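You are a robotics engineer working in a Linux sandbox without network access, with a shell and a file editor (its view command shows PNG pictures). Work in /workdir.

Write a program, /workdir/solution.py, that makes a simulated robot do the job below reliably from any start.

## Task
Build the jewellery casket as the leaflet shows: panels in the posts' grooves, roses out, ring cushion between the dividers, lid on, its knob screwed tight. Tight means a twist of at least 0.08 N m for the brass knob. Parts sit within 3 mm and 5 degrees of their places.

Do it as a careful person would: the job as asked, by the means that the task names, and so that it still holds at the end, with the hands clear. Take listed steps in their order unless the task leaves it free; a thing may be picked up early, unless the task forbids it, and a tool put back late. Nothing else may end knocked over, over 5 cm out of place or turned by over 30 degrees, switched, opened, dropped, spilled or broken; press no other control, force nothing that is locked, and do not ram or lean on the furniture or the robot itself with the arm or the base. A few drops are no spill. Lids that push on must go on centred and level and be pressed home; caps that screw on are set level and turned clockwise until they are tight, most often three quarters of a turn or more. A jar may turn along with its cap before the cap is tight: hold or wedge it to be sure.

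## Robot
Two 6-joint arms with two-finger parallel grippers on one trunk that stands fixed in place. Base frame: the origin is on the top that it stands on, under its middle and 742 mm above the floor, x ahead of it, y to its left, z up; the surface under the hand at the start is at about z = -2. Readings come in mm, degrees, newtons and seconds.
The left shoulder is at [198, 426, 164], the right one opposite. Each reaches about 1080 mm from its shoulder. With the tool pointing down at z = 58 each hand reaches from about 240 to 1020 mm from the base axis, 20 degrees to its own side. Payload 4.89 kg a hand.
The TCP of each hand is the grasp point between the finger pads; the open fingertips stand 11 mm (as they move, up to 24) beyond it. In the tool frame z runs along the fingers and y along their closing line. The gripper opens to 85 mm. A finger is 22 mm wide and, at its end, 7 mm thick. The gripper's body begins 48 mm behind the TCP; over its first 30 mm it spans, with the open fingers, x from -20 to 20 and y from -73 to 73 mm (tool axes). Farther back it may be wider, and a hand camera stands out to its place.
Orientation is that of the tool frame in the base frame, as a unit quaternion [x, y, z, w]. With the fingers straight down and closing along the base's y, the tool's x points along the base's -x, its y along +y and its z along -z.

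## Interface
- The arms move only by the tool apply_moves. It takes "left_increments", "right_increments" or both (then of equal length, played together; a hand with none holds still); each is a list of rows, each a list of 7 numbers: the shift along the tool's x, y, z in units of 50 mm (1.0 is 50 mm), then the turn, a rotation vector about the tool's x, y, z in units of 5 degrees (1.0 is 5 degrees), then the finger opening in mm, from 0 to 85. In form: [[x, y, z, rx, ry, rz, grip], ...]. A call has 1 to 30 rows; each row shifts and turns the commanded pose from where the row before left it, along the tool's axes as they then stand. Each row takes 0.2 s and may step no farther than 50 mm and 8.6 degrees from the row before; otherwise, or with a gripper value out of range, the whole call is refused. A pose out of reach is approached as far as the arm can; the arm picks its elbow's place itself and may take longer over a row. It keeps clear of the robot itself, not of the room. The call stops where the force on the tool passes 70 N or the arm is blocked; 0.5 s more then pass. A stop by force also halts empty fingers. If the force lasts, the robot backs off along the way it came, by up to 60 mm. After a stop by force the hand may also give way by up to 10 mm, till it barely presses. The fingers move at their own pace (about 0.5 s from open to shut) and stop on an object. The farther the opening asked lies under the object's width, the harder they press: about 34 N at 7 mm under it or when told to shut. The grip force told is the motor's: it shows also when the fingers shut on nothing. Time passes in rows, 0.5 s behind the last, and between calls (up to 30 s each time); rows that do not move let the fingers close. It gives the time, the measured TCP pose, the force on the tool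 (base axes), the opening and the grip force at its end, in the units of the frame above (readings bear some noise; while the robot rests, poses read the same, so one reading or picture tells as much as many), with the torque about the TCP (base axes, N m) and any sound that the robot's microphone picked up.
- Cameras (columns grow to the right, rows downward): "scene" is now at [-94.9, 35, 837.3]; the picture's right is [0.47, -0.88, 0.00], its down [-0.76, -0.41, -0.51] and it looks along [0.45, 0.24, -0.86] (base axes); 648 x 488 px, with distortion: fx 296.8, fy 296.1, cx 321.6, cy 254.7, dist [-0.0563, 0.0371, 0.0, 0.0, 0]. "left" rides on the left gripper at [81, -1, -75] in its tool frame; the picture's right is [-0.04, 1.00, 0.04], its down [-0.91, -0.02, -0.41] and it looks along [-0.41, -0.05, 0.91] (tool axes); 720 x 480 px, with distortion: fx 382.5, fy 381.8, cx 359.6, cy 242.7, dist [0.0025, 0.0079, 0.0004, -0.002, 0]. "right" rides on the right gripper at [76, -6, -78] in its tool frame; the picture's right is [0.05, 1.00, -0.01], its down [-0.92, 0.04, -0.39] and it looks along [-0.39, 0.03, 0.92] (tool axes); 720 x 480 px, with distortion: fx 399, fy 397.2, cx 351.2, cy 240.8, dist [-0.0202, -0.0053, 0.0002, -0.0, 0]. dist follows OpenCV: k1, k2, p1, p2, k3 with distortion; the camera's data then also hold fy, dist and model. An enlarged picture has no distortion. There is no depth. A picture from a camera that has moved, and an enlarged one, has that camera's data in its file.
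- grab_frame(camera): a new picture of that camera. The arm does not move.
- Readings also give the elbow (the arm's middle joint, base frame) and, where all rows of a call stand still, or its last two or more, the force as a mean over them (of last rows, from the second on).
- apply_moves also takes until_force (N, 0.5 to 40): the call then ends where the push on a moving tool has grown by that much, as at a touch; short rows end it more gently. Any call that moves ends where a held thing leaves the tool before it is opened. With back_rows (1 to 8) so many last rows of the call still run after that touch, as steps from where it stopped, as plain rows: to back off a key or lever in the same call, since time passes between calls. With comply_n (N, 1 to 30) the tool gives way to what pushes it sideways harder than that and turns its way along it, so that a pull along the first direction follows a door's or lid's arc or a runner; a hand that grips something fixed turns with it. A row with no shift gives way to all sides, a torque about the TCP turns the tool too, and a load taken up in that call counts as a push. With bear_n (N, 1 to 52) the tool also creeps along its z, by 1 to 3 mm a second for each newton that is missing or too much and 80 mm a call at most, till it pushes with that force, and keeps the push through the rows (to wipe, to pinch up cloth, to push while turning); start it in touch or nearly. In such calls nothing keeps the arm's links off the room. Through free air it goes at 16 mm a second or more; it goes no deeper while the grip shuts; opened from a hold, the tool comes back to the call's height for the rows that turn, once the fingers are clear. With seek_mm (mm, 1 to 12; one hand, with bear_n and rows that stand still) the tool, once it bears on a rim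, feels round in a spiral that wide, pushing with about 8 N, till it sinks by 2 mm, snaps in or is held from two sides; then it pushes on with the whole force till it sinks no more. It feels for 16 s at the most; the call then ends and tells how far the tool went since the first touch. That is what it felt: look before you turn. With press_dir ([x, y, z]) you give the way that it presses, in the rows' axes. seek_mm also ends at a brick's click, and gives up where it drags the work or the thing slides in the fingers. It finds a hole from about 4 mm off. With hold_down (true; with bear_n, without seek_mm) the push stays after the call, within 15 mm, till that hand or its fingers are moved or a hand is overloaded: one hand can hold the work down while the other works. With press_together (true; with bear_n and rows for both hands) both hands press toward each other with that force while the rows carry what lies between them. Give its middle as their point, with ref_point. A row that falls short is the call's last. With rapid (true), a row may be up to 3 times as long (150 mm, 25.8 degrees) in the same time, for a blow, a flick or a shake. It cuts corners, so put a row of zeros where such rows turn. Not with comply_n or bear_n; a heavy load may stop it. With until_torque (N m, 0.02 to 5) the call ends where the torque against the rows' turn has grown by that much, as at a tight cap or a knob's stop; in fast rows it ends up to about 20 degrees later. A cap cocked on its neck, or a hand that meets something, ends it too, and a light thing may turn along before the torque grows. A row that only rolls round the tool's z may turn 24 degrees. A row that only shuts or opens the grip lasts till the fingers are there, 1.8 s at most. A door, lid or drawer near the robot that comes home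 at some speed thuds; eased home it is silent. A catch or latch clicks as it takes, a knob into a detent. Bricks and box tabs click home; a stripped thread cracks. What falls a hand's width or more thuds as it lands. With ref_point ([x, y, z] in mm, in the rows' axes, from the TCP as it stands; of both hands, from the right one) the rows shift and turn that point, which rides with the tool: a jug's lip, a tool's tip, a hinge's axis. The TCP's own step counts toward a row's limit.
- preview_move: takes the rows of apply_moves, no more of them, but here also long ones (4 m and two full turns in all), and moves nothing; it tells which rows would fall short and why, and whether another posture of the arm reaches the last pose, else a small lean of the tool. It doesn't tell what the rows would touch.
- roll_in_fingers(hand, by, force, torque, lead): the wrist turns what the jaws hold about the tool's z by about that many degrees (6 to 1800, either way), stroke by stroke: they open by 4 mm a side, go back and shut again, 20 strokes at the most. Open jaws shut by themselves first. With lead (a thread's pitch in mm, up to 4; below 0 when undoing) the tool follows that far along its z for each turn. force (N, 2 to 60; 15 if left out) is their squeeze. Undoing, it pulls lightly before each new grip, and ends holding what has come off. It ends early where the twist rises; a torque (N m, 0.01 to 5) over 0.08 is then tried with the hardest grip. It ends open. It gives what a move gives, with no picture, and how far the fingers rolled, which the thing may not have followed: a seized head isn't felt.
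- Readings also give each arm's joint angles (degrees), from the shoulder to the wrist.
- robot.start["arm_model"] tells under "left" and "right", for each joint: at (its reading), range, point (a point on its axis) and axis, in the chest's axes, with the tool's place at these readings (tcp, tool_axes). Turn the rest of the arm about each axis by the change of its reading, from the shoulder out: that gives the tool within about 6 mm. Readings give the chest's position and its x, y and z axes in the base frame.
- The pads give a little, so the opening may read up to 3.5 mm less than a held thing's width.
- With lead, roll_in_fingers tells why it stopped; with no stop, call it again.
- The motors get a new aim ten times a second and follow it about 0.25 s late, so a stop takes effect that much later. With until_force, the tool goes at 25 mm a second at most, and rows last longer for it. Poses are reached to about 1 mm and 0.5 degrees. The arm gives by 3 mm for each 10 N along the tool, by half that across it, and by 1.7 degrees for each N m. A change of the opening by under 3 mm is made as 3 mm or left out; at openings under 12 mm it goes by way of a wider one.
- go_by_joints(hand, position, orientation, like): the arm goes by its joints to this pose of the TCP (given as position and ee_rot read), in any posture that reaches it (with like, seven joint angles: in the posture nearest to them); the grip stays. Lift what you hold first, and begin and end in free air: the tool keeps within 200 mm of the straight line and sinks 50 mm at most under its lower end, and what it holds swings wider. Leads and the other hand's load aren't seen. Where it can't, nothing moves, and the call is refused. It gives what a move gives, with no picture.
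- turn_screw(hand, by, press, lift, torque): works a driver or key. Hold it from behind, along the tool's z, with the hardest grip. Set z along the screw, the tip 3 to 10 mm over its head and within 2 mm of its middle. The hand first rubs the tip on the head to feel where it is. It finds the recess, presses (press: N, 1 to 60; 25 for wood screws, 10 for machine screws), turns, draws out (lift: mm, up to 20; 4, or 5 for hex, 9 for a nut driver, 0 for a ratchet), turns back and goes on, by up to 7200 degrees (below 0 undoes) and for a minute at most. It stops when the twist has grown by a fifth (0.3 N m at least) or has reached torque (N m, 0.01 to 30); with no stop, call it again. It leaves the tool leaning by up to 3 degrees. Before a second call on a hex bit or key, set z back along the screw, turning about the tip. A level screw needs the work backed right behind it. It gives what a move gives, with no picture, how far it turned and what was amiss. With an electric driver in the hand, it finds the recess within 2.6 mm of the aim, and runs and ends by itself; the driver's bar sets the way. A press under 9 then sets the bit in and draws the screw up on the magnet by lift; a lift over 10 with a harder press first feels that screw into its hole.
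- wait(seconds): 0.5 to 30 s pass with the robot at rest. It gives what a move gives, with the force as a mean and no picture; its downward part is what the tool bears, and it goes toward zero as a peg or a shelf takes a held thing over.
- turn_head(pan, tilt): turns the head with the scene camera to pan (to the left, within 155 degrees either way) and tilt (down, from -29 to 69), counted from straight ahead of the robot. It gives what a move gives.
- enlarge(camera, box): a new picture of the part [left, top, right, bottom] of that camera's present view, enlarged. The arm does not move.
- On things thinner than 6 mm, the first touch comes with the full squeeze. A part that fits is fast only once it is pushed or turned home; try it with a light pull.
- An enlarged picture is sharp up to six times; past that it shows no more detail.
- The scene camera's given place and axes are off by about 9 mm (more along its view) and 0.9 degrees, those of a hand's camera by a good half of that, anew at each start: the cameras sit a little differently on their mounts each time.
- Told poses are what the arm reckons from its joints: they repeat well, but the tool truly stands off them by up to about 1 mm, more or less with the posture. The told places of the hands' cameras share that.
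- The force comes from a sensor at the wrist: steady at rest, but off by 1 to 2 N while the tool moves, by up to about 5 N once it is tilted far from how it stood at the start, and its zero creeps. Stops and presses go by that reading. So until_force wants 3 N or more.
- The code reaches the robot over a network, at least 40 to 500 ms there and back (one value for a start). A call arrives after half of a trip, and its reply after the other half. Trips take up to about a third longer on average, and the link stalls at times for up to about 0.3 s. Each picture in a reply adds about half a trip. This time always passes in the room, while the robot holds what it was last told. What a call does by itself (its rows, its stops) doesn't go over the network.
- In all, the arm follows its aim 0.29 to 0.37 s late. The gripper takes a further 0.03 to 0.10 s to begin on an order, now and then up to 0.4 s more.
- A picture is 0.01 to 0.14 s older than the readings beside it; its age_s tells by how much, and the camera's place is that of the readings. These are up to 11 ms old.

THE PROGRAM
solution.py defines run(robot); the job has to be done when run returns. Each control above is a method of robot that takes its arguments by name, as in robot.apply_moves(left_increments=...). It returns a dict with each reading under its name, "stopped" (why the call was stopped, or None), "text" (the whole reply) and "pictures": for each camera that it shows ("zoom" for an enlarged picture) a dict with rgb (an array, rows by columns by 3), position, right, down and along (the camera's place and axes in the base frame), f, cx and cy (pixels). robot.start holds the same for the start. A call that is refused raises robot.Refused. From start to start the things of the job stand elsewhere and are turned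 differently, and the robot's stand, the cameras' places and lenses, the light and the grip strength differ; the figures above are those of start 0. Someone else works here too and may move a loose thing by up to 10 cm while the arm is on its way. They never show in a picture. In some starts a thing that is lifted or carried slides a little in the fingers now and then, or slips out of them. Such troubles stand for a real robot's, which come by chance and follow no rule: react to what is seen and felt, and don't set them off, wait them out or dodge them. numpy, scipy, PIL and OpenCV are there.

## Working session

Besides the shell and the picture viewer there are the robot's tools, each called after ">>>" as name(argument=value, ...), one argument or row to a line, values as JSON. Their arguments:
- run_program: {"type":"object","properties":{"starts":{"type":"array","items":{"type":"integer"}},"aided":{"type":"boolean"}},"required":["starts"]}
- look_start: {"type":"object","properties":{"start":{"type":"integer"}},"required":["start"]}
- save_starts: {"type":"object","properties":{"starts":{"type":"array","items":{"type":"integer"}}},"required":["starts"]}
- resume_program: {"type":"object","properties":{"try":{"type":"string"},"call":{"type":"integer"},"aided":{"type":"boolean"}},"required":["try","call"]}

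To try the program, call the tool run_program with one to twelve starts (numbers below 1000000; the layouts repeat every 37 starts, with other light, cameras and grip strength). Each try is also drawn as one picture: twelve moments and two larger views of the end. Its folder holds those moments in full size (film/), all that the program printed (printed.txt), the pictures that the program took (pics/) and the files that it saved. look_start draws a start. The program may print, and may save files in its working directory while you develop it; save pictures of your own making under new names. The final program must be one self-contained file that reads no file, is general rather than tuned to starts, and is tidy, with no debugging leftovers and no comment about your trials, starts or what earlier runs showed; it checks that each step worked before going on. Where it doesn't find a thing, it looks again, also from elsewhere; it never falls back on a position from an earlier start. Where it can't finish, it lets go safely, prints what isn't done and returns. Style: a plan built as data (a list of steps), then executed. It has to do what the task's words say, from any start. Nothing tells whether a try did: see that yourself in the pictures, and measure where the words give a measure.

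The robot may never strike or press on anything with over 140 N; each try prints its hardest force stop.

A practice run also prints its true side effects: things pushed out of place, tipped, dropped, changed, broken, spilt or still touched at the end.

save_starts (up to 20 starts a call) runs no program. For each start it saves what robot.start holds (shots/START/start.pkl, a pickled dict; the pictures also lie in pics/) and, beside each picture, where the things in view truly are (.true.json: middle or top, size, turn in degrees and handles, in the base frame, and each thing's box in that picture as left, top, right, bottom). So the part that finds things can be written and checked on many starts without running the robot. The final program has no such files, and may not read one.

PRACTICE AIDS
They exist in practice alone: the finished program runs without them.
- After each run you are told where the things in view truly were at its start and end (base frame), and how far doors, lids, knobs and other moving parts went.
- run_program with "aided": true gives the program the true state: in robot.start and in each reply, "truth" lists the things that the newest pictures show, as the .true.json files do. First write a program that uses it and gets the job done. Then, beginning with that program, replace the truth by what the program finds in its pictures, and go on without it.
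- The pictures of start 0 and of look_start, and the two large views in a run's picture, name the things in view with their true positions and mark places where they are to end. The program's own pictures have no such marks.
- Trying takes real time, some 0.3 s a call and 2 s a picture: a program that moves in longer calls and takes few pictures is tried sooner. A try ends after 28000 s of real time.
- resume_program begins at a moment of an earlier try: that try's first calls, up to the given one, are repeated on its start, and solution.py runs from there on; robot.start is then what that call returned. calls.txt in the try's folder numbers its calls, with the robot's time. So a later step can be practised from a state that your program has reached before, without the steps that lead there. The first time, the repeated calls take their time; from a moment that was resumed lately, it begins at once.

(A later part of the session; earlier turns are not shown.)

```bash
cd /workdir && cat src/70_builder.py
```

```text
# ---------------------------------------------------------------------------- the work

OVERVIEWS = ((30, 30, 135), (30, 30, 180), (0, -80, 100), (130, 130, 135), (150, -100, 160))
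CALIBRATION_VIEWS = (    # yaw, pitch and roll of the tool, distance, and the aim point on the lid
    (0, 0, 0, 290, 0, 0), (0, 12, 0, 300, -115, 0), (0, 12, 0, 300, 90, -50), (0, 0, 0, 190, 0, 0),
    (0, 24, 0, 230, 0, 0), (0, -15, 0, 240, 0, 0), (0, 10, 22, 235, 0, 0), (0, 10, -22, 235, 0, 0),
    (-60, 0, 0, 225, 0, 0), (-120, 0, 0, 250, 0, 0), (60, 0, 0, 225, 0, 0), (120, 0, 0, 250, 0, 0))
SURVEY_VIEWS = (    # places over the board from which the camera looks straight down
    [(220, y) for y in (60, -40, -130)] + [(80, y) for y in (-130, -40, 60)]
    + [(-80, y) for y in (60, -40, -150)] + [(-225, y) for y in range(-160, 91, 50)])
PECKS = 14
TIGHT, PITCH = 0.14, 0.8    # the knob's torque in N m, and its thread
SLIDE = 8.0    # how far a part may have slid out of the fingers unseen
LEVEL = (2, 2, 0.05, 0.02, 0.02, 0.5)    # slack of the plinth
SEATED = (2, 2, 0.05, 0.1, 0.1, 3)       # slack of a part in its seat


class Builder:
    """Does the plan's steps with the left arm."""

    def __init__(self, robot):
        self.robot = robot
        self.arm, self.helper = Arm(robot, "left"), Arm(robot, "right")
        self.troubles = 0
        self.bench = None
        self.held = None    # the part in the fingers
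        self.hold = None    # its pose in the tool's frame
        self.grasp = None   # how it was taken
        self.origin = None  # where it was taken from

    # -- moving about

    def way_to(self, goal):
        """A path up, across and down to the goal, as low as is safe; None if there is none."""
        arm, bench = self.arm, self.bench
        points = hand_points(round(max(arm.opening, arm.asked)))
        if self.held:
            skin = self.held.at(self.hold).hull().skin(8)
            points = np.vstack([points, skin, skin + SLIDE * Z])
        obstacles = [part.hull() for part in bench.parts(self.held)] + bench.fittings + bench.surroundings if bench else []
        step, twist = (20.0, 4.0) if self.held else (40.0, 8.0)
        for height in max(arm.aim[2, 3], goal[2, 3]) + np.arange(0, 200, 15):
            start, end = (raised(pose, height - pose[2, 3]) for pose in (arm.aim, goal))
            if all(clearance(carry(pose, points), obstacles) > 9 for pose in [start] + arm.arc(start, end, 14.0, 7.0)):
                path = line(arm.aim, start, step) + arm.arc(start, end, step, twist) + line(end, goal, step)
                if arm.can_follow(path):
                    return path
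        return None

    def travel(self, goal):
        if not (path := self.way_to(goal)):
            raise Trouble("the hand finds no free way")
        self.arm.fly(path)

    def look_at(self, point, yaw, distance, pitch=0.0, roll=0.0):
        """A picture of the point from about this side and distance."""
        arm = self.arm
        tool = pointing_down((0, 0, 0), yaw) @ turn(Y, pitch) @ turn(X, roll)
        outward = unit(np.cross(Z, point - arm.shoulder))
        obstacles = self.bench.boxes() + self.bench.surroundings if self.bench else []
        for farther, lean, swing in itertools.product((0, 50, 100), (0, 10, 20), (0, 25, -25)):
            leaning = turn(outward, lean) @ turn(Z, swing) @ tool
            pose = shift(*point - carry(leaning @ arm.lens.mount, Z * (distance + farther))) @ leaning
            free = arm.reaches(pose) and clearance(carry(pose, hand_points(round(arm.asked))), obstacles) > 12
            if free and (path := self.way_to(pose)):
                arm.fly(path)
                return arm.look()
        raise Trouble("the camera cannot be brought there")

    def close_up(self, view, part):
        return self.arm.zoom(view, part.hull().grown(3.0).corners())

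    # -- getting to know the bench

    def park_right_arm(self):
        arm = self.helper
        rest = arm.neutral(arm.shoulder + (400, 0, 256), -Z)
        if apart(arm.pose, rest)[0] > 10:
            above = raised(arm.pose, (rest - arm.pose)[2, 3])
            arm.fly(line(arm.aim, above, 40.0) + arm.arc(above, rest, 40.0, 8.0))

    def find_bench(self):
        """Finds the work board and the plinth on it, unless they are known."""
        if self.bench:
            return
        board, lid = self.overview()
        self.bench = Bench(board, lid.shape.scale)
        self.bench.loose = [lid]
        try:
            lid = self.calibrate_camera(lid)
            board = self.locate_plinth(raised(board, (lid.pose - board)[2, 3] - LID_REST + 2), lid.shape.scale)
        finally:
            self.bench = None
        self.bench = Bench(board, lid.shape.scale)

    def overview(self):
        """Roughly, the plinth's pose and the lid, seen from high above where the head faces."""
        arm, head = self.arm, self.robot.start["pictures"]["scene"]
        gaze = np.array(head["position"]) - np.multiply(head["along"], head["position"][2] / head["along"][2])
        arm.asked, scale = 0.0, 0.97
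        for x, y, yaw in np.roll(OVERVIEWS, -self.troubles, 0):
            middle = find_board(self.look_at(gaze + (x, y, 0), yaw, 560, pitch=24))
            if middle is None:
                continue
            if carry(inverse(middle), arm.shoulder)[1] > 0:
                middle = middle @ turn(Z, 180)
            views = [self.look_at(carry(middle, (x, 130, 0)), heading(-middle[:3, 1]), 480, 24) for x in (0, 120)]
            plinth = find_plinth(Chart(middle, (380, 330), 2.0), views, scale)
            if plinth is None:
                continue
            known = Part("plinth", shape_of("plinth", scale), plinth).boxes()
            lid = find_lid(Chart(raised(plinth, LID_REST), (820, 480), 3.0), views, scale, known)
            if lid is not None:
                log("board", P(plinth), P(lid))  #DEV
                return plinth, Part("lid", shape_of("lid", scale), lid)
        raise Trouble("the plinth and the lid are not to be seen")

    def calibrate_camera(self, lid):
        """Finds the camera's true place on the hand from the lid's inlay; gives the lid in its true size."""
        board, sightings = self.bench.board, []
        for yaw, pitch, roll, distance, x, y in CALIBRATION_VIEWS:
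            view = self.look_at(lid.top + board[:3, :2] @ (x, y), self.bench.front + yaw, distance, pitch, roll)
            if sighting := sight_inlay(lid, view):
                sightings.append(sighting)
        if len(sightings) < len(CALIBRATION_VIEWS) - 2 - self.troubles:
            raise Trouble("the lid's inlay was lost from view")
        correction, pose, scale, errors = calibrate(lid, sightings)
        log("calibration", six_of(correction), P(pose), scale, errors)  #DEV
        if errors.max() > 1.0:
            raise Trouble("the pictures of the lid do not agree")
        self.arm.lens.correction = correction
        return Part("lid", shape_of("lid", scale), pose)

    def locate_plinth(self, near, scale):
        views = [self.look_at(carry(near, DECK * Z), self.bench.front + yaw, 250, 10) for yaw in (70, 0, -70)]
        plinth = Part("plinth", shape_of("plinth", scale), find_plinth(Chart(near, (340, 300)), views, scale))
        if plinth.pose is None:
            raise Trouble("the plinth was lost from view")
        fits = [fit_edges(plinth.at(raised(plinth.pose, z)), views, (), (4, 4, 6, 0.02, 0.02, 3), (3.0, 1.5, 0.8, 0.4))
                for z in (-3, 0, 3)]
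        fit = max(fits, key=lambda fit: fit.score)
        log("plinth", P(fit.pose), [round(f.score, 2) for f in fits], fit.worst, fit.pose[2, 3] - near[2, 3])  #DEV
        if fit.score < 0.4:
            raise Trouble("the plinth cannot be measured")
        return fit.pose

    def survey(self):
        """Looks the whole board over: first for the parts where they were, then for the missing ones."""
        bench, self.arm.asked = self.bench, 0.0
        aside = (0, 20, -20)[self.troubles % 3]
        views = [self.look_at(carry(bench.board, (x + aside, y + aside, 0)), bench.front, 280, 24)
                 for x, y in SURVEY_VIEWS]
        checkpoint(self, "survey", views)  #DEV
        bench.recheck(views)
        bench.search(views)
        log("survey", [part.kind for part in bench.loose])  #DEV

    def measure(self, part, views, slack, windows=(2.5, 1.2, 0.6, 0.3), least=0.35):
        """The part's pose by these views."""
        fit = fit_edges(part, views, self.bench.boxes(part), slack, windows)
        log("measure", part.kind, "%.2f %.2f" % (fit.score, fit.worst), six_of(inverse(part.pose) @ fit.pose), P(fit.pose))  #DEV
        if fit.worst < least and fit.score < least + 0.3:
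            raise Trouble(f"the {part.kind} is not where it was thought to be")
        return fit.pose

    # -- taking and leaving

    def reach_for(self, part, tool):
        if self.arm.feel(tool, 4.0, 2.5) and apart(self.arm.pose, tool)[0] > 2:
            raise Trouble(f"the fingers met something on their way to the {part.kind}")

    def pick(self, move):
        arm, part, grasp = self.arm, move.part, move.grasp
        arm.asked, self.grasp = 60.0, grasp
        tool = part.pose @ grasp.pose
        yaw = heading(tool[:3, 0]) + (90 if arm.roll(tool) > 0 else -90)
        views = [self.close_up(self.look_at(part.middle, yaw, 200), part)]
        self.travel(raised(tool, 60))
        views.append(self.close_up(arm.look(), part))
        standing = part.tilt < 1.5 and abs(part.pose[2, 3] - self.bench.board[2, 3]) < 2
        if standing:
            part.pose = frame([*part.pose[:2, 3], self.bench.board[2, 3]], Z, part.pose[:3, 0])
        part.pose = self.measure(part, views, (4, 4, 0.1, 0.1, 0.1, 8) if standing else ANY_WAY)
        tool = part.pose @ grasp.pose
        arm.asked = grasp.opening
        arm.glide(raised(tool, 40), 10.0)
        arm.settle(raised(tool, 32), lambda pose: length((pose - tool)[:2, 3]) / 0.7)
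        self.reach_for(part, tool)
        arm.grip(grasp.width - 9)
        log("gripped", arm.opening, arm.force, six_of(inverse(tool) @ arm.pose))  #DEV
        if not grasp.width - 5.0 < arm.opening < grasp.width + 1.5 or arm.opening < 2:
            raise Trouble(f"the fingers did not close on the {part.kind}")
        squared = six_of(inverse(arm.pose) @ tool) * (1, 0, 1, 0, 1, 0)
        self.origin = part.pose
        self.held, self.hold = part, motion(squared) @ inverse(grasp.pose)
        self.lift()
        self.check_hold()

    def lift(self):
        """Draws the held part up; if it is wedged askew in its holder, it is eased straight."""
        arm, bench, part = self.arm, self.bench, self.held
        holds = bench.holds[part.hull().distance(bench.holds) < 0.5]
        askew = wrapped(4 * (heading(bench.board[:3, 0]) - heading(part.pose[:3, 0]))) / 4
        pivot, clear = holds.mean(0) if len(holds) else part.middle, arm.pose[2, 3] + 16
        for twist, force in ((0, 5.0), (askew if len(holds) else 0, 6.0), (3, 7.0), (-6, 8.0), (3, 9.0)):
            if 1 < abs(twist) < 15:
                arm.twist(pivot, twist, 0.25)
            if not arm.feel(raised(arm.pose, clear - arm.pose[2, 3]), force, 1.5):
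                return
        self.let_go()
        raise Trouble(f"the {part.kind} is stuck")

    def check_hold(self, drop=0.1):
        """Measures how the part lies in the fingers."""
        part, view = self.held, self.arm.look()
        part.pose = trued(view.tool @ self.hold)
        slack = (1.5, 0.3, 0.05, 0.03, 0.05, 0.03) if part.kind in BOARDS else (1, 1, drop, 0.4, 0.4, 0.5)
        views = [view if part.kind == "lid" else self.close_up(view, part)]
        if drop > 1:
            fits = [fit_edges(part.at(raised(part.pose, -z)), views, (), slack) for z in (0, 3, 6, 9)]
            log("drops", [(round(fit.score, 2), round((fit.pose - part.pose)[2, 3], 1)) for fit in fits])  #DEV
            part.pose = max(fits, key=lambda fit: fit.score).pose
        loose = fit_edges(part, views, (), ANY_WAY, (4, 2, 1, 0.5, 0.3))  #DEV
        part.pose = self.measure(part, views, slack, (1.5, 0.8, 0.4, 0.3), 0.5 if part.kind in BOARDS + ("post",) else 0.2)
        self.hold = trued(inverse(view.tool) @ part.pose)
        log("hold", six_of(self.hold @ self.grasp.pose), "loose %.2f" % loose.score, six_of(inverse(view.tool) @ loose.pose @ self.grasp.pose))  #DEV

    def set_down(self, goal):
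        arm = self.arm
        self.travel(raised(goal @ inverse(self.hold), 25))
        self.check_hold()
        tool = goal @ inverse(self.hold)
        if not arm.feel(raised(tool, 6), 4.0, 2.5) and not arm.feel(raised(tool, -8), 5.0, 0.8):
            raise Trouble(f"nothing bears the {self.held.kind}")
        self.held.pose = goal
        self.let_go()

    def let_go(self):
        arm = self.arm
        arm.grip(max(self.grasp.width + 9, arm.opening))
        log("opened", arm.opening, arm.force)  #DEV
        self.held = self.grasp = None
        arm.rise(45, 8.0)

    # -- putting in

    def sight_seat(self, move):
        """Measures the seat's guides with the hand turned as it will be with the part."""
        arm, bench, part = self.arm, self.bench, move.part
        guides = list(dict.fromkeys(guide for _, _, guide, _ in bench.contacts(move)))
        views = {guide: [] for guide in guides}
        tool = raised(move.goal @ move.grasp.pose, 110 if part.kind == "lid" else JOINTS[part.kind].above)
        arm.asked = WIDE_OPEN
        for back in (0, 70):
            self.travel(shift(*-back * unit(tool[:2, 0])) @ tool)
            view = arm.look()
            for guide in guides:
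                if guide is bench.plinth:
                    views[guide] += [view, self.close_up(view, part.at(move.goal))]
                else:
                    views[guide].append(self.close_up(view, guide) if guide.kind == "post" else view)
        if bench.plinth in guides:
            bench.move_casket(self.measure(bench.plinth, views.pop(bench.plinth), LEVEL, (1.5, 0.8, 0.4), 0.25))
        for guide, some in views.items():
            guide.pose = self.measure(guide, some, SEATED, (1.5, 0.8, 0.4, 0.3), 0.25)
        move.goal = bench.fitting_pose(move)

    def aim_part(self, pose):
        """Brings the held part to rest closely over the spot of this pose."""
        part = self.held
        corners = np.c_[SQUARE * part.size[:2] / 2, np.zeros(4)]
        tolerance = np.maximum(0.55 * np.array(JOINTS[part.kind].play), 0.25)

        def miss(tool):
            return np.abs((carry(inverse(pose) @ tool @ self.hold, corners) - corners)[:, :2] / tolerance).max()

        self.arm.settle(pose @ inverse(self.hold), miss)

    def gauge(self, pose):
        """Stands the held part on the flat at this pose, to feel how far it has slid in the fingers."""
        arm, tool = self.arm, pose @ inverse(self.hold)
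        arm.glide(raised(tool, 15), 5.0)
        if not arm.feel(raised(tool, -4), 3.0, 0.7):
            raise Trouble(f"nothing bears the {self.held.kind}")
        slid = (arm.pose - tool)[2, 3] + 0.5
        log("gauge", slid)  #DEV
        if slid > 1.2 or self.held.kind == "knob":
            self.hold = inverse(tool) @ raised(pose, -slid)
        arm.rise(12, 6.0)

    def enter(self, goal):
        """Pecks at the seat's mouth till the part's foot is in; gives the goal as it was felt."""
        arm, part = self.arm, self.held
        joint, span = JOINTS[part.kind], part.size[0]
        entry = joint.entry * self.bench.scale
        ends = {"long panel": (1, -1), "short panel": (1, -1), "divider": (1,)}.get(part.kind, (0,))
        mouths = [Mouth(joint.play) for _ in ends]
        for _ in range(PECKS):
            first, last = mouths[0].best(), mouths[-1].best()
            felt = goal @ shift(*(first + last) / 2) @ turn(Z, np.degrees((first - last)[1] / span))
            tipped = raised(felt, entry) @ turn(Y, np.degrees(joint.lead / span))
            self.aim_part(raised(tipped, joint.lead / 2 + 2.5))
            unloaded = arm.force[2]
            deep = raised(tipped, ends[-1] * joint.lead / 2 - 3.2) @ inverse(self.hold)
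            stopped = arm.feel(deep, joint.touch, 0.4)
            if not stopped and arm.force[2] - unloaded > 1.8 and joint.lead:
                raise Trouble(f"the {part.kind} has turned in the fingers")
            feet = carry(inverse(raised(goal, entry)) @ arm.pose @ self.hold, np.outer(ends, X) * span / 2)
            log("PECK", first, last, stopped, *feet)  #DEV
            for mouth, foot in zip(mouths, feet):
                entered = foot[2] < (-1.6 if part.kind == "knob" else -2.0) or not stopped
                mouth.learn(foot[:2], entered)
                if not entered:
                    break
            else:
                return felt
            arm.feel(raised(tipped, joint.lead / 2 + 2.5) @ inverse(self.hold), 10.0, 2.5)
        raise Trouble(f"the {part.kind} does not find its seat")

    def sink(self, pose, step):
        """Lowers the held part to this pose, past slight catches."""
        for force in (3.0, 3.5, 4.5, 6.0):
            if not self.arm.feel(pose @ inverse(self.hold), force, step):
                return
        raise Trouble(f"the {self.held.kind} jams on its way down")

    def insert(self, move):
        arm, part = self.arm, move.part
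        joint = JOINTS[part.kind]
        entry = joint.entry * self.bench.scale
        self.travel(raised(move.goal @ inverse(self.hold), joint.above))
        if part.kind not in BOARDS:
            self.check_hold(3.0)
        if joint.above > entry + 30:
            self.aim_part(raised(move.goal, joint.above))
            self.sink(raised(move.goal, entry + 15), 1.5)
        if part.kind not in ("cushion", "lid"):
            self.gauge(raised(move.goal, entry) @ shift(y=-4.5))
            self.check_hold()
        goal = part.pose = self.enter(move.goal)
        if part.kind == "knob":
            return
        if part.kind == "cushion":
            return self.sink(raised(goal, 9.5), 1.2)
        if part.kind in PANELS:
            self.sink(raised(goal, entry - 14), 1.0)
        if entry > 10:
            self.sink(raised(goal, 4), 2.0)
        for force in (5.0, 7.0, 9.0):
            arm.feel(raised(goal, -4) @ inverse(self.hold), force, 0.8)
            left = (arm.pose @ self.hold - goal)[2, 3]
            log("home? left %.2f" % left, arm.opening)  #DEV
            if left < 2.0:
                return
        raise Trouble(f"the {part.kind} does not go home")

    def press_home(self, part, force):
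        """Presses on the middle of the part with the shut fingers."""
        arm = self.arm
        arm.grip(0)
        tool = frame(part.top + Z * tip_reach(0), -Z, arm.pose[:3, 0])
        home = self.bench.place_in(self.bench.seat_under(part), part.pose)
        self.travel(raised(tool, 35))
        arm.glide(raised(tool, 16), 10.0)
        arm.feel(raised(tool, (home - part.pose)[2, 3] - 3), force, 1.0)
        part.pose = raised(part.pose, (arm.pose - tool)[2, 3])
        log("pressed, left %.2f" % (arm.pose - tool)[2, 3])  #DEV
        arm.rise(45, 8.0)

    def look_over(self, part):
        """Measures the part from both sides where it has been left."""
        self.arm.asked = WIDE_OPEN
        yaw = heading(self.arm.pose[:3, 0])
        views = [self.close_up(self.look_at(part.middle, yaw, 210, 5, roll), part) for roll in (20, -20)]
        part.pose = self.measure(part, views, (3, 3, 1, 2, 1, 4), least=0.3)

    def install(self, kind):
        """Fills all the seats of this kind."""
        arm, bench = self.arm, self.bench
        while bench.free_seats(kind):
            checkpoint(self, kind)  #DEV
            parts = [part for part in bench.loose if part.kind == kind]
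            if not parts:
                raise Trouble(f"no {kind} is to be seen")
            if part := next(filter(bench.seat_under, parts), None):
                self.travel(raised(arm.neutral(part.top, -Z), 70))
                self.look_over(part)
                if not bench.book(part):
                    self.press_home(part, 8.0)
                    self.look_over(part)
                if bench.book(part):
                    continue
            move = bench.plan(arm, [part] if part else parts)
            log("MOVE", kind, P(move.part.pose), "pitch", move.grasp.pitch, "cost %.1f" % move.cost, P(move.goal), bool(move.seat))  #DEV
            if not move.seat:
                self.pick(move)
                self.set_down(move.goal)
                continue
            self.sight_seat(move)
            self.pick(move)
            self.insert(move)
            if kind == "knob":
                move.part.pose, self.held = arm.pose @ self.hold, None
                arm.screw(STROKE, TIGHT, PITCH)
            self.let_go()
            if kind == "cushion":
                self.press_home(move.part, 4.0)
            self.look_over(move.part)
            if not bench.book(move.part):
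                raise Trouble(f"the {kind} does not sit right")

    def tighten(self):
        """Screws the knob down, a few strokes at a time, and proves the torque by a slow last turn."""
        arm, (lid, knob) = self.arm, self.bench.placed("lid", "knob")
        self.grasp = next(grasps_of(knob))
        tool = arm.neutral(carry(knob.pose, self.grasp.pose[:3, 3]), -Z)
        gap = knob.pose[2, 3] - lid.top[2]
        arm.asked = self.grasp.opening
        self.travel(raised(tool, 45))
        for turns in np.arange(0, 12, STROKE / 360):
            self.reach_for(knob, raised(tool, -min(turns * PITCH, gap)))
            if arm.screw(STROKE, TIGHT, PITCH):
                break
        arm.grip(self.grasp.width - 9)
        tight = arm.twist(arm.pose[:3, 3], -40, TIGHT)
        self.let_go()
        knob.pose = raised(knob.pose, -gap)
        self.look_over(knob)
        log("knob gap", gap, knob.pose[2, 3] - lid.top[2])  #DEV
        if not tight or knob.pose[2, 3] > lid.top[2] + 2:
            raise Trouble("the knob does not come tight")

    def free_hand(self):
        """Puts down what the hand still holds, and lifts the hand clear."""
        arm, bench, part = self.arm, self.bench, self.held
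        if part:
            arm.grip(arm.asked)
        if part and arm.opening > max(self.grasp.width - 5, 2):
            try:
                if not arm.feel(raised(arm.pose, JOINTS[part.kind].above), 6.0, 2.5):
                    part.pose = arm.pose @ self.hold
                    move = best_of(arm, bench.moves_aside(arm, part, [self.grasp]))
                    self.set_down(move.goal if move else self.origin)
            except Trouble:
                arm.feel(raised(arm.pose, bench.board[2, 3] - arm.pose[2, 3]), 3.0, 2.0)
        if self.grasp:
            self.let_go()

    def withdraw(self):
        self.travel(self.arm.neutral(self.bench.middle[:3, 3] + 300 * Z, -Z))

    def give_up(self):
        for action in (self.free_hand, self.withdraw) if self.bench else ():
            try:
                action()
            except (Trouble, self.robot.Refused) as trouble:
                print(f"letting go: {trouble}")


PLAN = [
    ("free the hand", Builder.free_hand),
    ("park the right arm", Builder.park_right_arm),
    ("find the work board", Builder.find_bench),
    ("find the parts", Builder.survey),
    ("stand the posts in the plinth", Builder.install, "post"),
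    ("slide the long panels into the grooves, roses out", Builder.install, "long panel"),
    ("slide the short panels into the grooves, roses out", Builder.install, "short panel"),
    ("stand the dividers in the lining", Builder.install, "divider"),
    ("lay the ring cushion between the dividers", Builder.install, "cushion"),
    ("put the lid on", Builder.install, "lid"),
    ("start the knob on its stud", Builder.install, "knob"),
    ("screw the knob tight", Builder.tighten),
    ("take the hand clear", Builder.withdraw),
]
TRIES = 6


def run(robot):
    """Goes through the plan; after a trouble it begins anew, and what is done is passed over."""
    robot = Recorder(robot)  #DEV
    builder, tries, number = Builder(robot), [0] * len(PLAN), 0
    while number < len(PLAN):
        name, action, *arguments = PLAN[number]
        if skipped(builder, number, name): number += 1; continue  #DEV
        try:
            action(builder, *arguments)
            number += 1
        except (Trouble, robot.Refused) as trouble:
            log("TROUBLE", trouble)  #DEV
            print(f"{name}: {trouble}")
            builder.troubles += 1
            tries[number] += 1
            if tries[number] == TRIES:
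                builder.give_up()
                print("Not done:", "; ".join(step[0] for step in PLAN[number:-1]))
                return
            number = 0
    print("The casket is built.")
```

```bash
cd /workdir && cat src/50_arm.py src/60_bench.py
```

```text
# ---------------------------------------------------------------------------- the arm

WRIST, SIDE_STEP, KNUCKLE = 242.0, 134.0, 100.0    # links from the TCP back to the forearm
WIDE_OPEN = 85.0


def line(start, goal, step, twist=7.0):
    """Evenly spaced poses after start, up to goal."""
    six = six_of(inverse(start) @ goal)
    count = int(np.ceil(max(length(six[:3]) / step, length(six[3:]) / twist, 1e-6)))
    return [start @ motion(six * n / count) for n in range(1, count + 1)]


class Arm:
    """One arm with its camera. aim is the pose that the robot was last told to take."""

    def __init__(self, robot, side):
        start = robot.start
        self.robot, self.side = robot, side
        self.handedness = 1 if side == "left" else -1
        self.shoulder = np.add(start["arm_model"][side]["point"][0], start["chest position"])
        self.read(start)
        self.aim, self.asked = self.pose, min(self.opening, WIDE_OPEN)
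        told = View(start["pictures"][side], None, self.opening).told
        self.lens = Lens(inverse(self.pose) @ told, np.eye(4))

    def read(self, reply):
        self.pose = shift(*reply[self.side + "_position"])
        self.pose[:3, :3] = Rotation.from_quat(reply[self.side + "_ee_rot"]).as_matrix()
        self.force = np.array(reply[self.side + "_ft_force"], float)
        self.moment = np.array(reply[self.side + "_moment"], float)
        self.opening = float(reply[self.side + "_gripper_width"])
        self.stopped = reply["stopped"]

    def neutral(self, position, direction):
        """The tool pose that points this way with the last joint in the middle of its range."""
        wrist = position - WRIST * unit(direction) - self.shoulder
        aside = np.degrees(np.arcsin(min(1.0, SIDE_STEP / length(wrist[:2]))))
        across = turn(Z, heading(wrist) + self.handedness * aside)[:3, 1]
        return frame(position, direction, np.cross(across, direction))

    def roll(self, pose):
        return heading((inverse(self.neutral(pose[:3, 3], pose[:3, 2])) @ pose)[:3, 0])

    def reaches(self, pose):
        wrist = carry(pose, -WRIST * Z) - self.shoulder
        knuckle = wrist + KNUCKLE * self.neutral(pose[:3, 3], pose[:3, 2])[:3, 0]
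        camera = carry(pose, (95, 0, -85)) - self.shoulder
        return (length(wrist[:2]) > 215 and 135 < length(knuckle) < 790 and (knuckle + self.shoulder)[2] > 125
                and abs(self.roll(pose)) < 168 and length([*camera[:2], max(camera[2], 0)]) > 150)

    def arc(self, start, goal, step, twist):
        """Poses from start to goal that swing round the shoulder and keep the last joint in range."""
        ends = []
        for pose in (start, goal):
            x, y, z = pose[:3, 3] - self.shoulder
            ends.append(np.r_[heading((x, y)), np.hypot(x, y), z, self.roll(pose), pose[:3, 2]])
        fine = [self.neutral(self.shoulder + carry(turn(Z, swing), (radius, 0, z)), way) @ turn(Z, roll)
                for swing, radius, z, roll, *way in np.linspace(*ends, 241)]
        efforts = [max(np.divide(apart(a, b), (step, twist))) for a, b in zip(fine[::8], fine[8::8])]
        total = np.r_[0, np.cumsum(efforts)]
        marks = np.linspace(0, total[-1], int(total[-1]) + 2)[1:-1]
        return [fine[round(8 * np.interp(mark, total, range(len(total))))] for mark in marks] + [goal]

    def rows(self, poses):
        steps = [six_of(inverse(a) @ b) for a, b in zip([self.aim] + poses, poses)]
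        return [[*map(float, six / (50, 50, 50, 5, 5, 5)), float(self.asked)] for six in steps]

    def can_follow(self, poses):
        some = poses[::-(len(poses) // 30 + 1)][::-1]
        text = self.robot.preview_move(**{self.side + "_increments": self.rows(some)})["text"]
        if "every row is in reach" not in text: log("preview", P(poses[-1]), text[:400])  #DEV
        return "every row is in reach" in text

    def can_reach(self, pose):
        """Whether the robot itself finds that the hand can come down to this pose, and a little past it."""
        start, end = (raised(each, 250 - each[2, 3]) for each in (self.aim, pose))
        past = shift(*3 * unit(self.shoulder[:2] - pose[:2, 3]), -4) @ pose
        return self.can_follow([start] + self.arc(start, end, 100.0, 25.0) + line(end, past, 40.0))

    def follow(self, poses, **guard):
        """Moves through the poses; tells whether the guard (until_force or until_torque) ended it."""
        poses = [pose for a, b in zip([self.aim] + poses, poses) for pose in line(a, b, 49.0, 8.5)]
        for first in range(0, len(poses), 30):
            some = poses[first:first + 30]
            self.read(self.robot.apply_moves(**{self.side + "_increments": self.rows(some)}, **guard))
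            self.aim = self.pose if self.stopped else trued(some[-1])
            if self.stopped and guard and "asked" in self.stopped:
                return True
            if self.stopped:
                raise Trouble("the arm stopped: " + self.stopped)
        return False

    def check_arrival(self, goal):
        distance, angle = apart(self.pose, goal)
        if distance > 4 or angle > 2:
            raise Trouble("the hand fell short of its aim")

    def fly(self, poses):
        """Moves through free air and comes to rest."""
        self.follow(poses + poses[-1:] * 2)
        self.check_arrival(poses[-1])
        self.aim = self.aim @ motion(six_of(inverse(self.aim) @ self.pose) / 2)

    def glide(self, goal, step=25.0):
        self.fly(line(self.aim, goal, step))

    def rise(self, height, step=15.0):
        self.glide(raised(self.aim, height), step)

    def feel(self, goal, force, step):
        """Moves toward the goal; tells whether this much force stopped it on the way."""
        self.aim = self.pose
        start = self.pose  #DEV
        touched = self.follow(line(self.aim, goal, step, step / 2), until_force=force)
        self.aim = self.pose
        log("feel %.1f of %.1f" % (start[2, 3] - self.pose[2, 3], start[2, 3] - goal[2, 3]), touched, force, self.force, self.moment @ self.pose[:3, :3], six_of(inverse(goal) @ self.pose)[[0, 1, 4, 5]])  #DEV
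        if not touched:
            self.check_arrival(goal)
        return touched

    def twist(self, pivot, degrees, torque):
        """Turns about the upright line through the pivot; tells whether this much torque stopped it."""
        self.aim = self.pose
        steps = np.linspace(0, degrees, int(abs(degrees)) + 2)[1:]
        start = self.pose  #DEV
        stopped = self.follow([twisted(self.pose, pivot, step) for step in steps], until_torque=torque)
        log("twist %.1f of %.1f" % (apart(start, self.pose)[1], degrees), stopped, self.force, self.moment)  #DEV
        return stopped

    def screw(self, degrees, torque, lead):
        """Turns what lies between the fingers clockwise; tells whether this much torque stopped it."""
        self.read(self.robot.roll_in_fingers(hand=self.side, by=degrees, torque=torque, lead=lead))
        log("screw", six_of(inverse(self.aim) @ self.pose), self.force, self.opening)  #DEV
        self.aim, self.asked = self.pose, min(self.opening, WIDE_OPEN)
        if self.stopped and "asked" not in self.stopped:
            raise Trouble("the turning stopped: " + self.stopped)
        return bool(self.stopped)

    def settle(self, goal, miss):
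        """Comes to rest at the goal so closely that miss(pose) is below one, if it can.

        The joints stick in small moves, so each try is a hop that stirs them all."""
        neutral = self.neutral(goal[:3, 3], goal[:3, 2])
        hop = shift(z=8) @ neutral @ motion((0, 0, 0, 1.0, 0, 1.8)) @ inverse(neutral)
        for tries in range(1, 12):
            self.follow([hop @ goal] * 2 + [goal] * 2)
            self.aim = goal @ motion(six_of(inverse(goal) @ self.pose) / min(tries + 0.5, 4))
            if miss(self.pose) < 0.9 + tries / 15:
                break
        log("settle", tries, "%.2f" % miss(self.pose), six_of(inverse(goal) @ self.pose))  #DEV

    def grip(self, opening):
        self.asked = float(np.clip(opening, 0, WIDE_OPEN))
        self.follow([self.aim] * 3)

    def look(self):
        picture = self.robot.grab_frame(camera=self.side)["pictures"][self.side]
        return View(picture, self.lens, self.opening)

    def zoom(self, view, points):
        """An enlarged picture of these points in the present view."""
        pixels = np.clip(view.project(points), 0, view.size)
        low, high = pixels.min(0) - 12, pixels.max(0) + 12
        half = np.clip(((high - low) / view.size).max(), 1 / 6, 1) * view.size / 2
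        middle = np.clip((low + high) / 2, half, view.size - half)
        box = [int(round(edge)) for edge in (*(middle - half), *(middle + half))]
        return View(self.robot.enlarge(camera=self.side, box=box)["pictures"]["zoom"], self.lens, self.opening)
# ---------------------------------------------------------------------------- planning

@dataclass
class Handling:
    """How a kind of part is held. Of each list, the first choice is the best."""
    width: float       # what the fingers span
    yaws: tuple        # headings of the tool's x on the part
    depths: tuple      # how far the fingertips reach below the part's top
    slides: tuple      # shifts of the fingers along the tool's x
    pitches: tuple     # leans of the tool about its closing line
    spares: tuple      # how much wider than the part the fingers open


@dataclass
class Joint:
    """How a kind of part goes into its seat."""
    guides: tuple      # the kinds of part that set its place along its x and along its y
    play: tuple        # how far off it may be along these and still go in
    entry: float       # how far it sinks from the seat's mouth
    above: float       # the height over the seat from which it comes down
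    touch: float       # the force that tells that it has missed the mouth
    lead: float = 0    # how much lower one end is held, so that it goes in first


def both_ways(*values):
    return (0,) + tuple(sign * value for value in values for sign in (1, -1))


HANDLING = {
    "post": Handling(17.8, (0, 90, 180, 270), (24,), both_ways(4, 8), both_ways(8, 15, 30, 45, 60), (16, 9)),
    "long panel": Handling(3.9, (0, 180), (28, 20, 14, 9), both_ways(15, 30, 45), both_ways(15, 30), (14, 9)),
    "short panel": Handling(3.9, (0, 180), (28, 20, 14, 9), both_ways(13, 26), both_ways(15, 30), (14, 9)),
    "divider": Handling(3.9, (0, 180), (18, 14, 10), both_ways(13, 26), both_ways(15, 30), (14, 9)),
    "cushion": Handling(36.6, (90, 270), (10,), (0,), both_ways(8, 15, 30), (14, 9)),
    "lid": Handling(STUD, (90, 270, 0, 180), (-0.8,), (0,), (0,), (12,)),
    "knob": Handling(23.8, tuple(range(0, 360, 30)), (15,), (0,), both_ways(15, 30), (16, 9)),
}
JOINTS = {
    "post": Joint(("plinth", "plinth"), (0.5, 0.5), TENON_LENGTH, 35, 3.5),
    "long panel": Joint(("post", "post"), (0.9, 0.5), 49.6, 72, 2.0, 5.0),
    "short panel": Joint(("post", "post"), (0.8, 0.5), 49.6, 72, 2.5, 5.0),
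    "divider": Joint(("long panel", "plinth"), (1.2, 0.35), 6.3, 64, 2.5, 3.0),
    "cushion": Joint(("divider", "long panel"), (1.2, 1.5), 27.4, 58, 3.0),
    "lid": Joint(("short panel", "long panel"), (0.8, 0.8), LID_PLUG, 30, 2.5),
    "knob": Joint(("lid", "lid"), (0.5, 0.5), STUD_LENGTH, 30, 3.0),
}
PAD = 11.0    # from the fingertips to the middle of what the pads hold
HAND_POINTS = np.vstack([box.skin(14) for box in HAND_BOXES])


@cache
def hand_points(opening):
    return np.vstack([HAND_POINTS] + [box.skin(6) for box in finger_boxes(opening)])


@dataclass
class Grasp:
    pose: np.ndarray    # of the tool, in the part's frame
    width: float
    opening: float
    pitch: float
    cost: float


def grasps_of(part):
    how = HANDLING[part.kind]
    width = how.width * part.shape.scale
    for yaw, depth, slide, pitch, spare in itertools.product(how.yaws, how.depths, how.slides, how.pitches, how.spares):
        pad = turn(Z, yaw) @ shift(slide, 0, part.size[2] - depth * part.shape.scale + PAD) @ turn(X, 180)
        cost = abs(pitch) / 10 + abs(slide) / 15 + (how.depths[0] - depth) / 6 + (how.spares[0] - spare) / 8
        yield Grasp(pad @ turn(Y, pitch) @ shift(z=PAD - tip_reach(width)), width, width + spare, pitch, cost)


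@dataclass(eq=False)
class Seat:
    """A place in the casket: the poses that are right for it, in the plinth's frame, and its part."""
    kind: str
    poses: list
    part: Part = None


class Mouth:
    """Where an opening may lie, sideways of where it was seen, as the pecks at it have shown."""
    GRID = np.stack(np.meshgrid(*[np.linspace(-3, 3, 61)] * 2), -1)

    def __init__(self, play):
        self.play = play
        self.belief = (1 + length(self.GRID) ** 2 / 0.6) ** -2.5

    def admits(self, offset):
        return ramp(self.play - np.abs(self.GRID - offset), -0.15, 0.15).prod(-1)

    def learn(self, offset, entered):
        chance = 0.01 + 0.9 * self.admits(offset)
        self.belief *= chance if entered else 1 - chance
        self.belief /= self.belief.sum()

    def best(self):
        odds = cv2.filter2D(self.belief, -1, self.admits(0), borderType=cv2.BORDER_CONSTANT)
        return self.GRID[np.unravel_index(odds.argmax(), odds.shape)]


@dataclass
class Move:
    """Takes a part to the goal pose: its seat, or with no seat a free spot where it stands upright."""
    part: Part
    grasp: Grasp
    goal: np.ndarray
    seat: Seat
    cost: float


class Bench:
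    """What is known of the work board and the things on it."""

    def __init__(self, board, scale):
        self.board, self.scale, self.front = board, scale, heading(-board[:3, 1])
        self.shapes = {kind: shape_of(kind, scale) for kind in SIZE}
        self.plinth = self.part("plinth", board)
        self.seats = [Seat(kind, poses) for kind in HANDLING for poses in seats_of(kind, self.scale)]
        self.loose = []
        self.fittings = [Box(board @ shift(x * self.scale, y * self.scale), np.array([w / 2, d / 2, h]) * self.scale)
                         for x, y, w, d, h in FITTINGS]
        self.holds = carry(board, [(x * self.scale, y * self.scale, 5) for x, y in HOLDERS + SLOTS])
        self.middle = board @ shift(*np.multiply(BOARD_MIDDLE, self.scale))
        self.half = np.multiply(BOARD, self.scale / 2)
        leaflet = self.middle @ shift(0, self.half[1] + 14, -BOARD_THICKNESS) @ turn(X, -25)
        self.surroundings = [Box.between((-900, -900, -100), (900, 900, 0)).moved(board),
                             Box.between((-340, 0, 0), (340, 150, 305)).moved(leaflet)]

    def part(self, kind, pose=None):
        return Part(kind, self.shapes[kind], pose)

    def placed(self, *kinds):
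        return [seat.part for seat in self.seats if seat.part and seat.kind in (kinds or HANDLING)]

    def free_seats(self, kind):
        return [seat for seat in self.seats if seat.kind == kind and not seat.part]

    def parts(self, but=None):
        return [part for part in [self.plinth] + self.placed() + self.loose if part is not but]

    def boxes(self, but=None):
        return self.fittings + [box for part in self.parts(but) for box in part.boxes()]

    def place_in(self, seat, pose):
        """Of the poses that are right for the seat, the one that is nearest to this pose."""
        return min(self.plinth.pose @ seat.poses, key=lambda right: apart(right, pose)[1])

    def seat_under(self, part):
        """The free seat that the part has entered, or None."""
        for seat in self.free_seats(part.kind):
            right = self.place_in(seat, part.pose)
            offset = part.middle - part.at(right).middle
            if length(offset[:2]) < 5 and -4 < offset[2] < JOINTS[part.kind].entry and apart(right, part.pose)[1] < 20:
                return seat
        return None

    def book(self, part):
        """Books the part as in place if it is; the knob need only stand on its stud."""
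        if seat := self.seat_under(part):
            right = self.place_in(seat, part.pose)
            offset, angle = part.middle - part.at(right).middle, apart(right, part.pose)[1]
            log("INSPECT", part.kind, six_of(inverse(right) @ part.pose))  #DEV
            if part.tilt < 6 if part.kind == "knob" else length(offset) < 2.7 and angle < 4.5:
                seat.part = part
                self.loose.remove(part)
        return part not in self.loose

    def missing(self, kind):
        return len(self.free_seats(kind)) - sum(part.kind == kind for part in self.loose)

    def recheck(self, views):
        """Forgets the parts that the views do not show where they were."""
        for part in self.loose + (self.placed("lid", "knob") or self.placed()):
            fit = fit_edges(part, nearest(views, part.middle), self.boxes(part), ANY_WAY, (2.5, 1.2, 0.6))
            log("recheck", part.kind, part in self.loose, "%.2f" % fit.score, six_of(inverse(part.pose) @ fit.pose))  #DEV
            if part in self.loose and fit.score > 0.55:
                part.pose = fit.pose
            elif part in self.loose:
                self.loose.remove(part)
            elif fit.score < 0.25:
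                next(seat for seat in self.seats if seat.part is part).part = None

    def search(self, views):
        """Finds the missing parts that stand on the board."""
        if self.missing("lid"):
            chart = Chart(raised(self.middle, LID_REST), (800, 440), 2.0)
            if (pose := find_lid(chart, views, self.scale, self.plinth.boxes())) is not None:
                fit = fit_edges(self.part("lid", pose), views, (), ANY_WAY, (4.0, 2.0, 1.0, 0.5))
                log("lid", P(fit.pose), fit.score)  #DEV
                if fit.score > 0.42:
                    self.loose.append(self.part("lid", fit.pose))
        chart = Chart(self.middle @ shift(y=-15), 2 * self.half + (70, 50))
        for kind in ("cushion", "post", "long panel", "short panel", "divider", "knob"):
            if count := self.missing(kind):
                known = [box for part in self.parts() for box in part.boxes()]
                self.loose += find_standing(chart, views, self.part(kind), count, known)
        for part in self.loose:
            if part.kind in PANELS and rose_side(part, views, self.boxes(part)) < 0:
                part.pose = part.pose @ turn(Z, 180)

    def guide(self, kind, point):
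        """The nearest part of this kind in the casket, and the pose that is right for it."""
        if kind == "plinth":
            return self.plinth, self.plinth.pose
        seats = [seat for seat in self.seats if seat.kind == kind]
        seat = min(seats, key=lambda seat: length(seat.part.middle - point))
        return seat.part, self.place_in(seat, seat.part.pose)

    def contacts(self, move):
        """The corners of the part's foot at the seat's mouth, each with an axis and its guide there."""
        joint = JOINTS[move.part.kind]
        corners = np.c_[SQUARE * move.part.size[:2] / 2, np.full(4, joint.entry * self.scale)]
        return [(corner, axis, *self.guide(kind, carry(move.goal, corner)))
                for axis, kind in zip((X, Y), joint.guides) for corner in corners]

    def fitting_pose(self, move):
        """The pose in the seat that lies midway between the guides as they stand."""
        goal, rows, offsets = self.place_in(move.seat, move.goal), [], []
        for corner, axis, guide, right in self.contacts(move):
            offsets.append((carry(inverse(goal) @ guide.pose @ inverse(right) @ goal, corner) - corner) @ axis)
            rows.append([*axis[:2], np.radians(np.cross(corner, axis)[2])])
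        x, y, yaw = np.linalg.lstsq(rows, offsets, rcond=None)[0]
        log("fitting", x, y, yaw, np.array(offsets))  #DEV
        return goal @ shift(x, y) @ turn(Z, yaw)

    def move_casket(self, pose):
        change = pose @ inverse(self.plinth.pose)
        for part in [self.plinth] + self.placed():
            part.pose = trued(change @ part.pose)

    def overhang(self, point):
        """How far a point lies beyond the board's rim, where unknown things may stand."""
        return max(0, (np.abs(carry(inverse(self.middle), point)[:2]) - self.half).max())

    def awkwardness(self, arm, tool, opening, obstacles):
        """The cost of bringing the hand down to this pose; infinite if it cannot be done."""
        if angle_between(tool[:3, 2], -Z) > 65 or not all(arm.reaches(raised(tool, up)) for up in (0, 90)):
            return np.inf
        points = carry(tool, hand_points(round(opening)))
        room = clearance(np.vstack([points - Z, points + 15 * Z]), obstacles, 6.0)
        if room < 0:
            return np.inf
        return ((6 - room) ** 2 / 6 + self.overhang(carry(tool, (108, 0, -62))) / 25
                + abs(arm.roll(tool)) / 300 + angle_between(tool[:3, 2], -Z) ** 2 / 1500)

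    def picks(self, arm, part):
        """The better grasps by which the part can be taken from where it is, the best first."""
        obstacles = self.boxes(part) + self.surroundings
        grasps, least = [], np.inf
        for grasp in sorted(grasps_of(part), key=lambda grasp: grasp.cost):
            if grasp.cost > least + 2.5:
                break
            tool = part.pose @ grasp.pose
            grasp.cost += 8 * abs(tool[2, 1]) + self.awkwardness(arm, tool, grasp.opening, obstacles)
            if grasp.cost < np.inf and (grasp.cost >= least or arm.can_reach(tool)):
                least = min(least, grasp.cost)
                grasps.append(grasp)
        return sorted(grasps, key=lambda grasp: grasp.cost)

    def moves_to_seat(self, arm, part, grasps):
        obstacles = self.boxes(part) + self.surroundings
        short = {"cushion": 14, "lid": 2}.get(part.kind, 0)
        steepest = {"post": 30, "knob": 0}.get(part.kind, 15)
        for grasp in [grasp for grasp in grasps if abs(grasp.pitch) <= steepest][:24]:
            for seat in self.free_seats(part.kind):
                for goal in self.plinth.pose @ seat.poses:
                    tool = raised(goal @ grasp.pose, short)
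                    swing = abs(arm.roll(tool) - arm.roll(part.pose @ grasp.pose))
                    outward = length(carry(inverse(self.plinth.pose) @ tool, 80 * X)[:2])
                    cost = self.awkwardness(arm, tool, grasp.width + 10, obstacles)
                    yield Move(part, grasp, goal, seat, grasp.cost + cost + swing / 400 + outward / 100)

    def free_spots(self, arm, part):
        """Poses in which the part can stand on the board and be taken straight up, the roomiest first."""
        obstacles, skin = self.boxes(part), part.at(np.eye(4)).hull().skin(8)
        grid = itertools.product(*[np.arange(25 - half, half - 25, 15) for half in self.half])
        places = carry(self.middle, [(x, y, 5) for x, y in grid])
        room = np.min([box.distance(places) for box in obstacles], 0)
        merit = np.minimum(room, 45) - length(places - part.middle) / 40
        for place in places[np.argsort(-merit)[:80]]:
            if length((place - arm.shoulder)[:2]) < 250:
                continue
            for yaw in range(0, 360, 30):
                pose = shift(*place - 5 * Z) @ turn(Z, heading(self.board[:3, 0]) + yaw)
                points = carry(pose, skin)
                if clearance(points, obstacles) > 12 and not any(map(self.overhang, part.at(pose).hull().corners())):
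                    yield pose

    def moves_aside(self, arm, part, grasps):
        obstacles = self.boxes(part) + self.surroundings
        moves = (Move(part, grasp, goal, None,
                      grasp.cost + self.awkwardness(arm, goal @ grasp.pose, grasp.opening, obstacles))
                 for goal in self.free_spots(arm, part) for grasp in grasps[:6])
        return itertools.islice((move for move in moves if move.cost < np.inf), 25)

    def plan(self, arm, parts):
        """The best move of one of these parts: to a seat, or else to where it can be gripped anew."""
        picks = [(part, grasps) for part in parts if (grasps := self.picks(arm, part))]
        for planner in (self.moves_to_seat, self.moves_aside):
            if move := best_of(arm, [move for part, grasps in picks for move in planner(arm, part, grasps)]):
                return move
        raise Trouble("there is no room to grip the " + parts[0].kind)


def best_of(arm, moves):
    """The cheapest of the moves that the arm can make, or None."""
    for move in sorted(moves, key=lambda move: move.cost)[:40]:
        ends = (pose @ move.grasp.pose for pose in (move.part.pose, move.goal))
        if move.cost < np.inf and all(map(arm.can_reach, ends)):
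            return move
    return None
```

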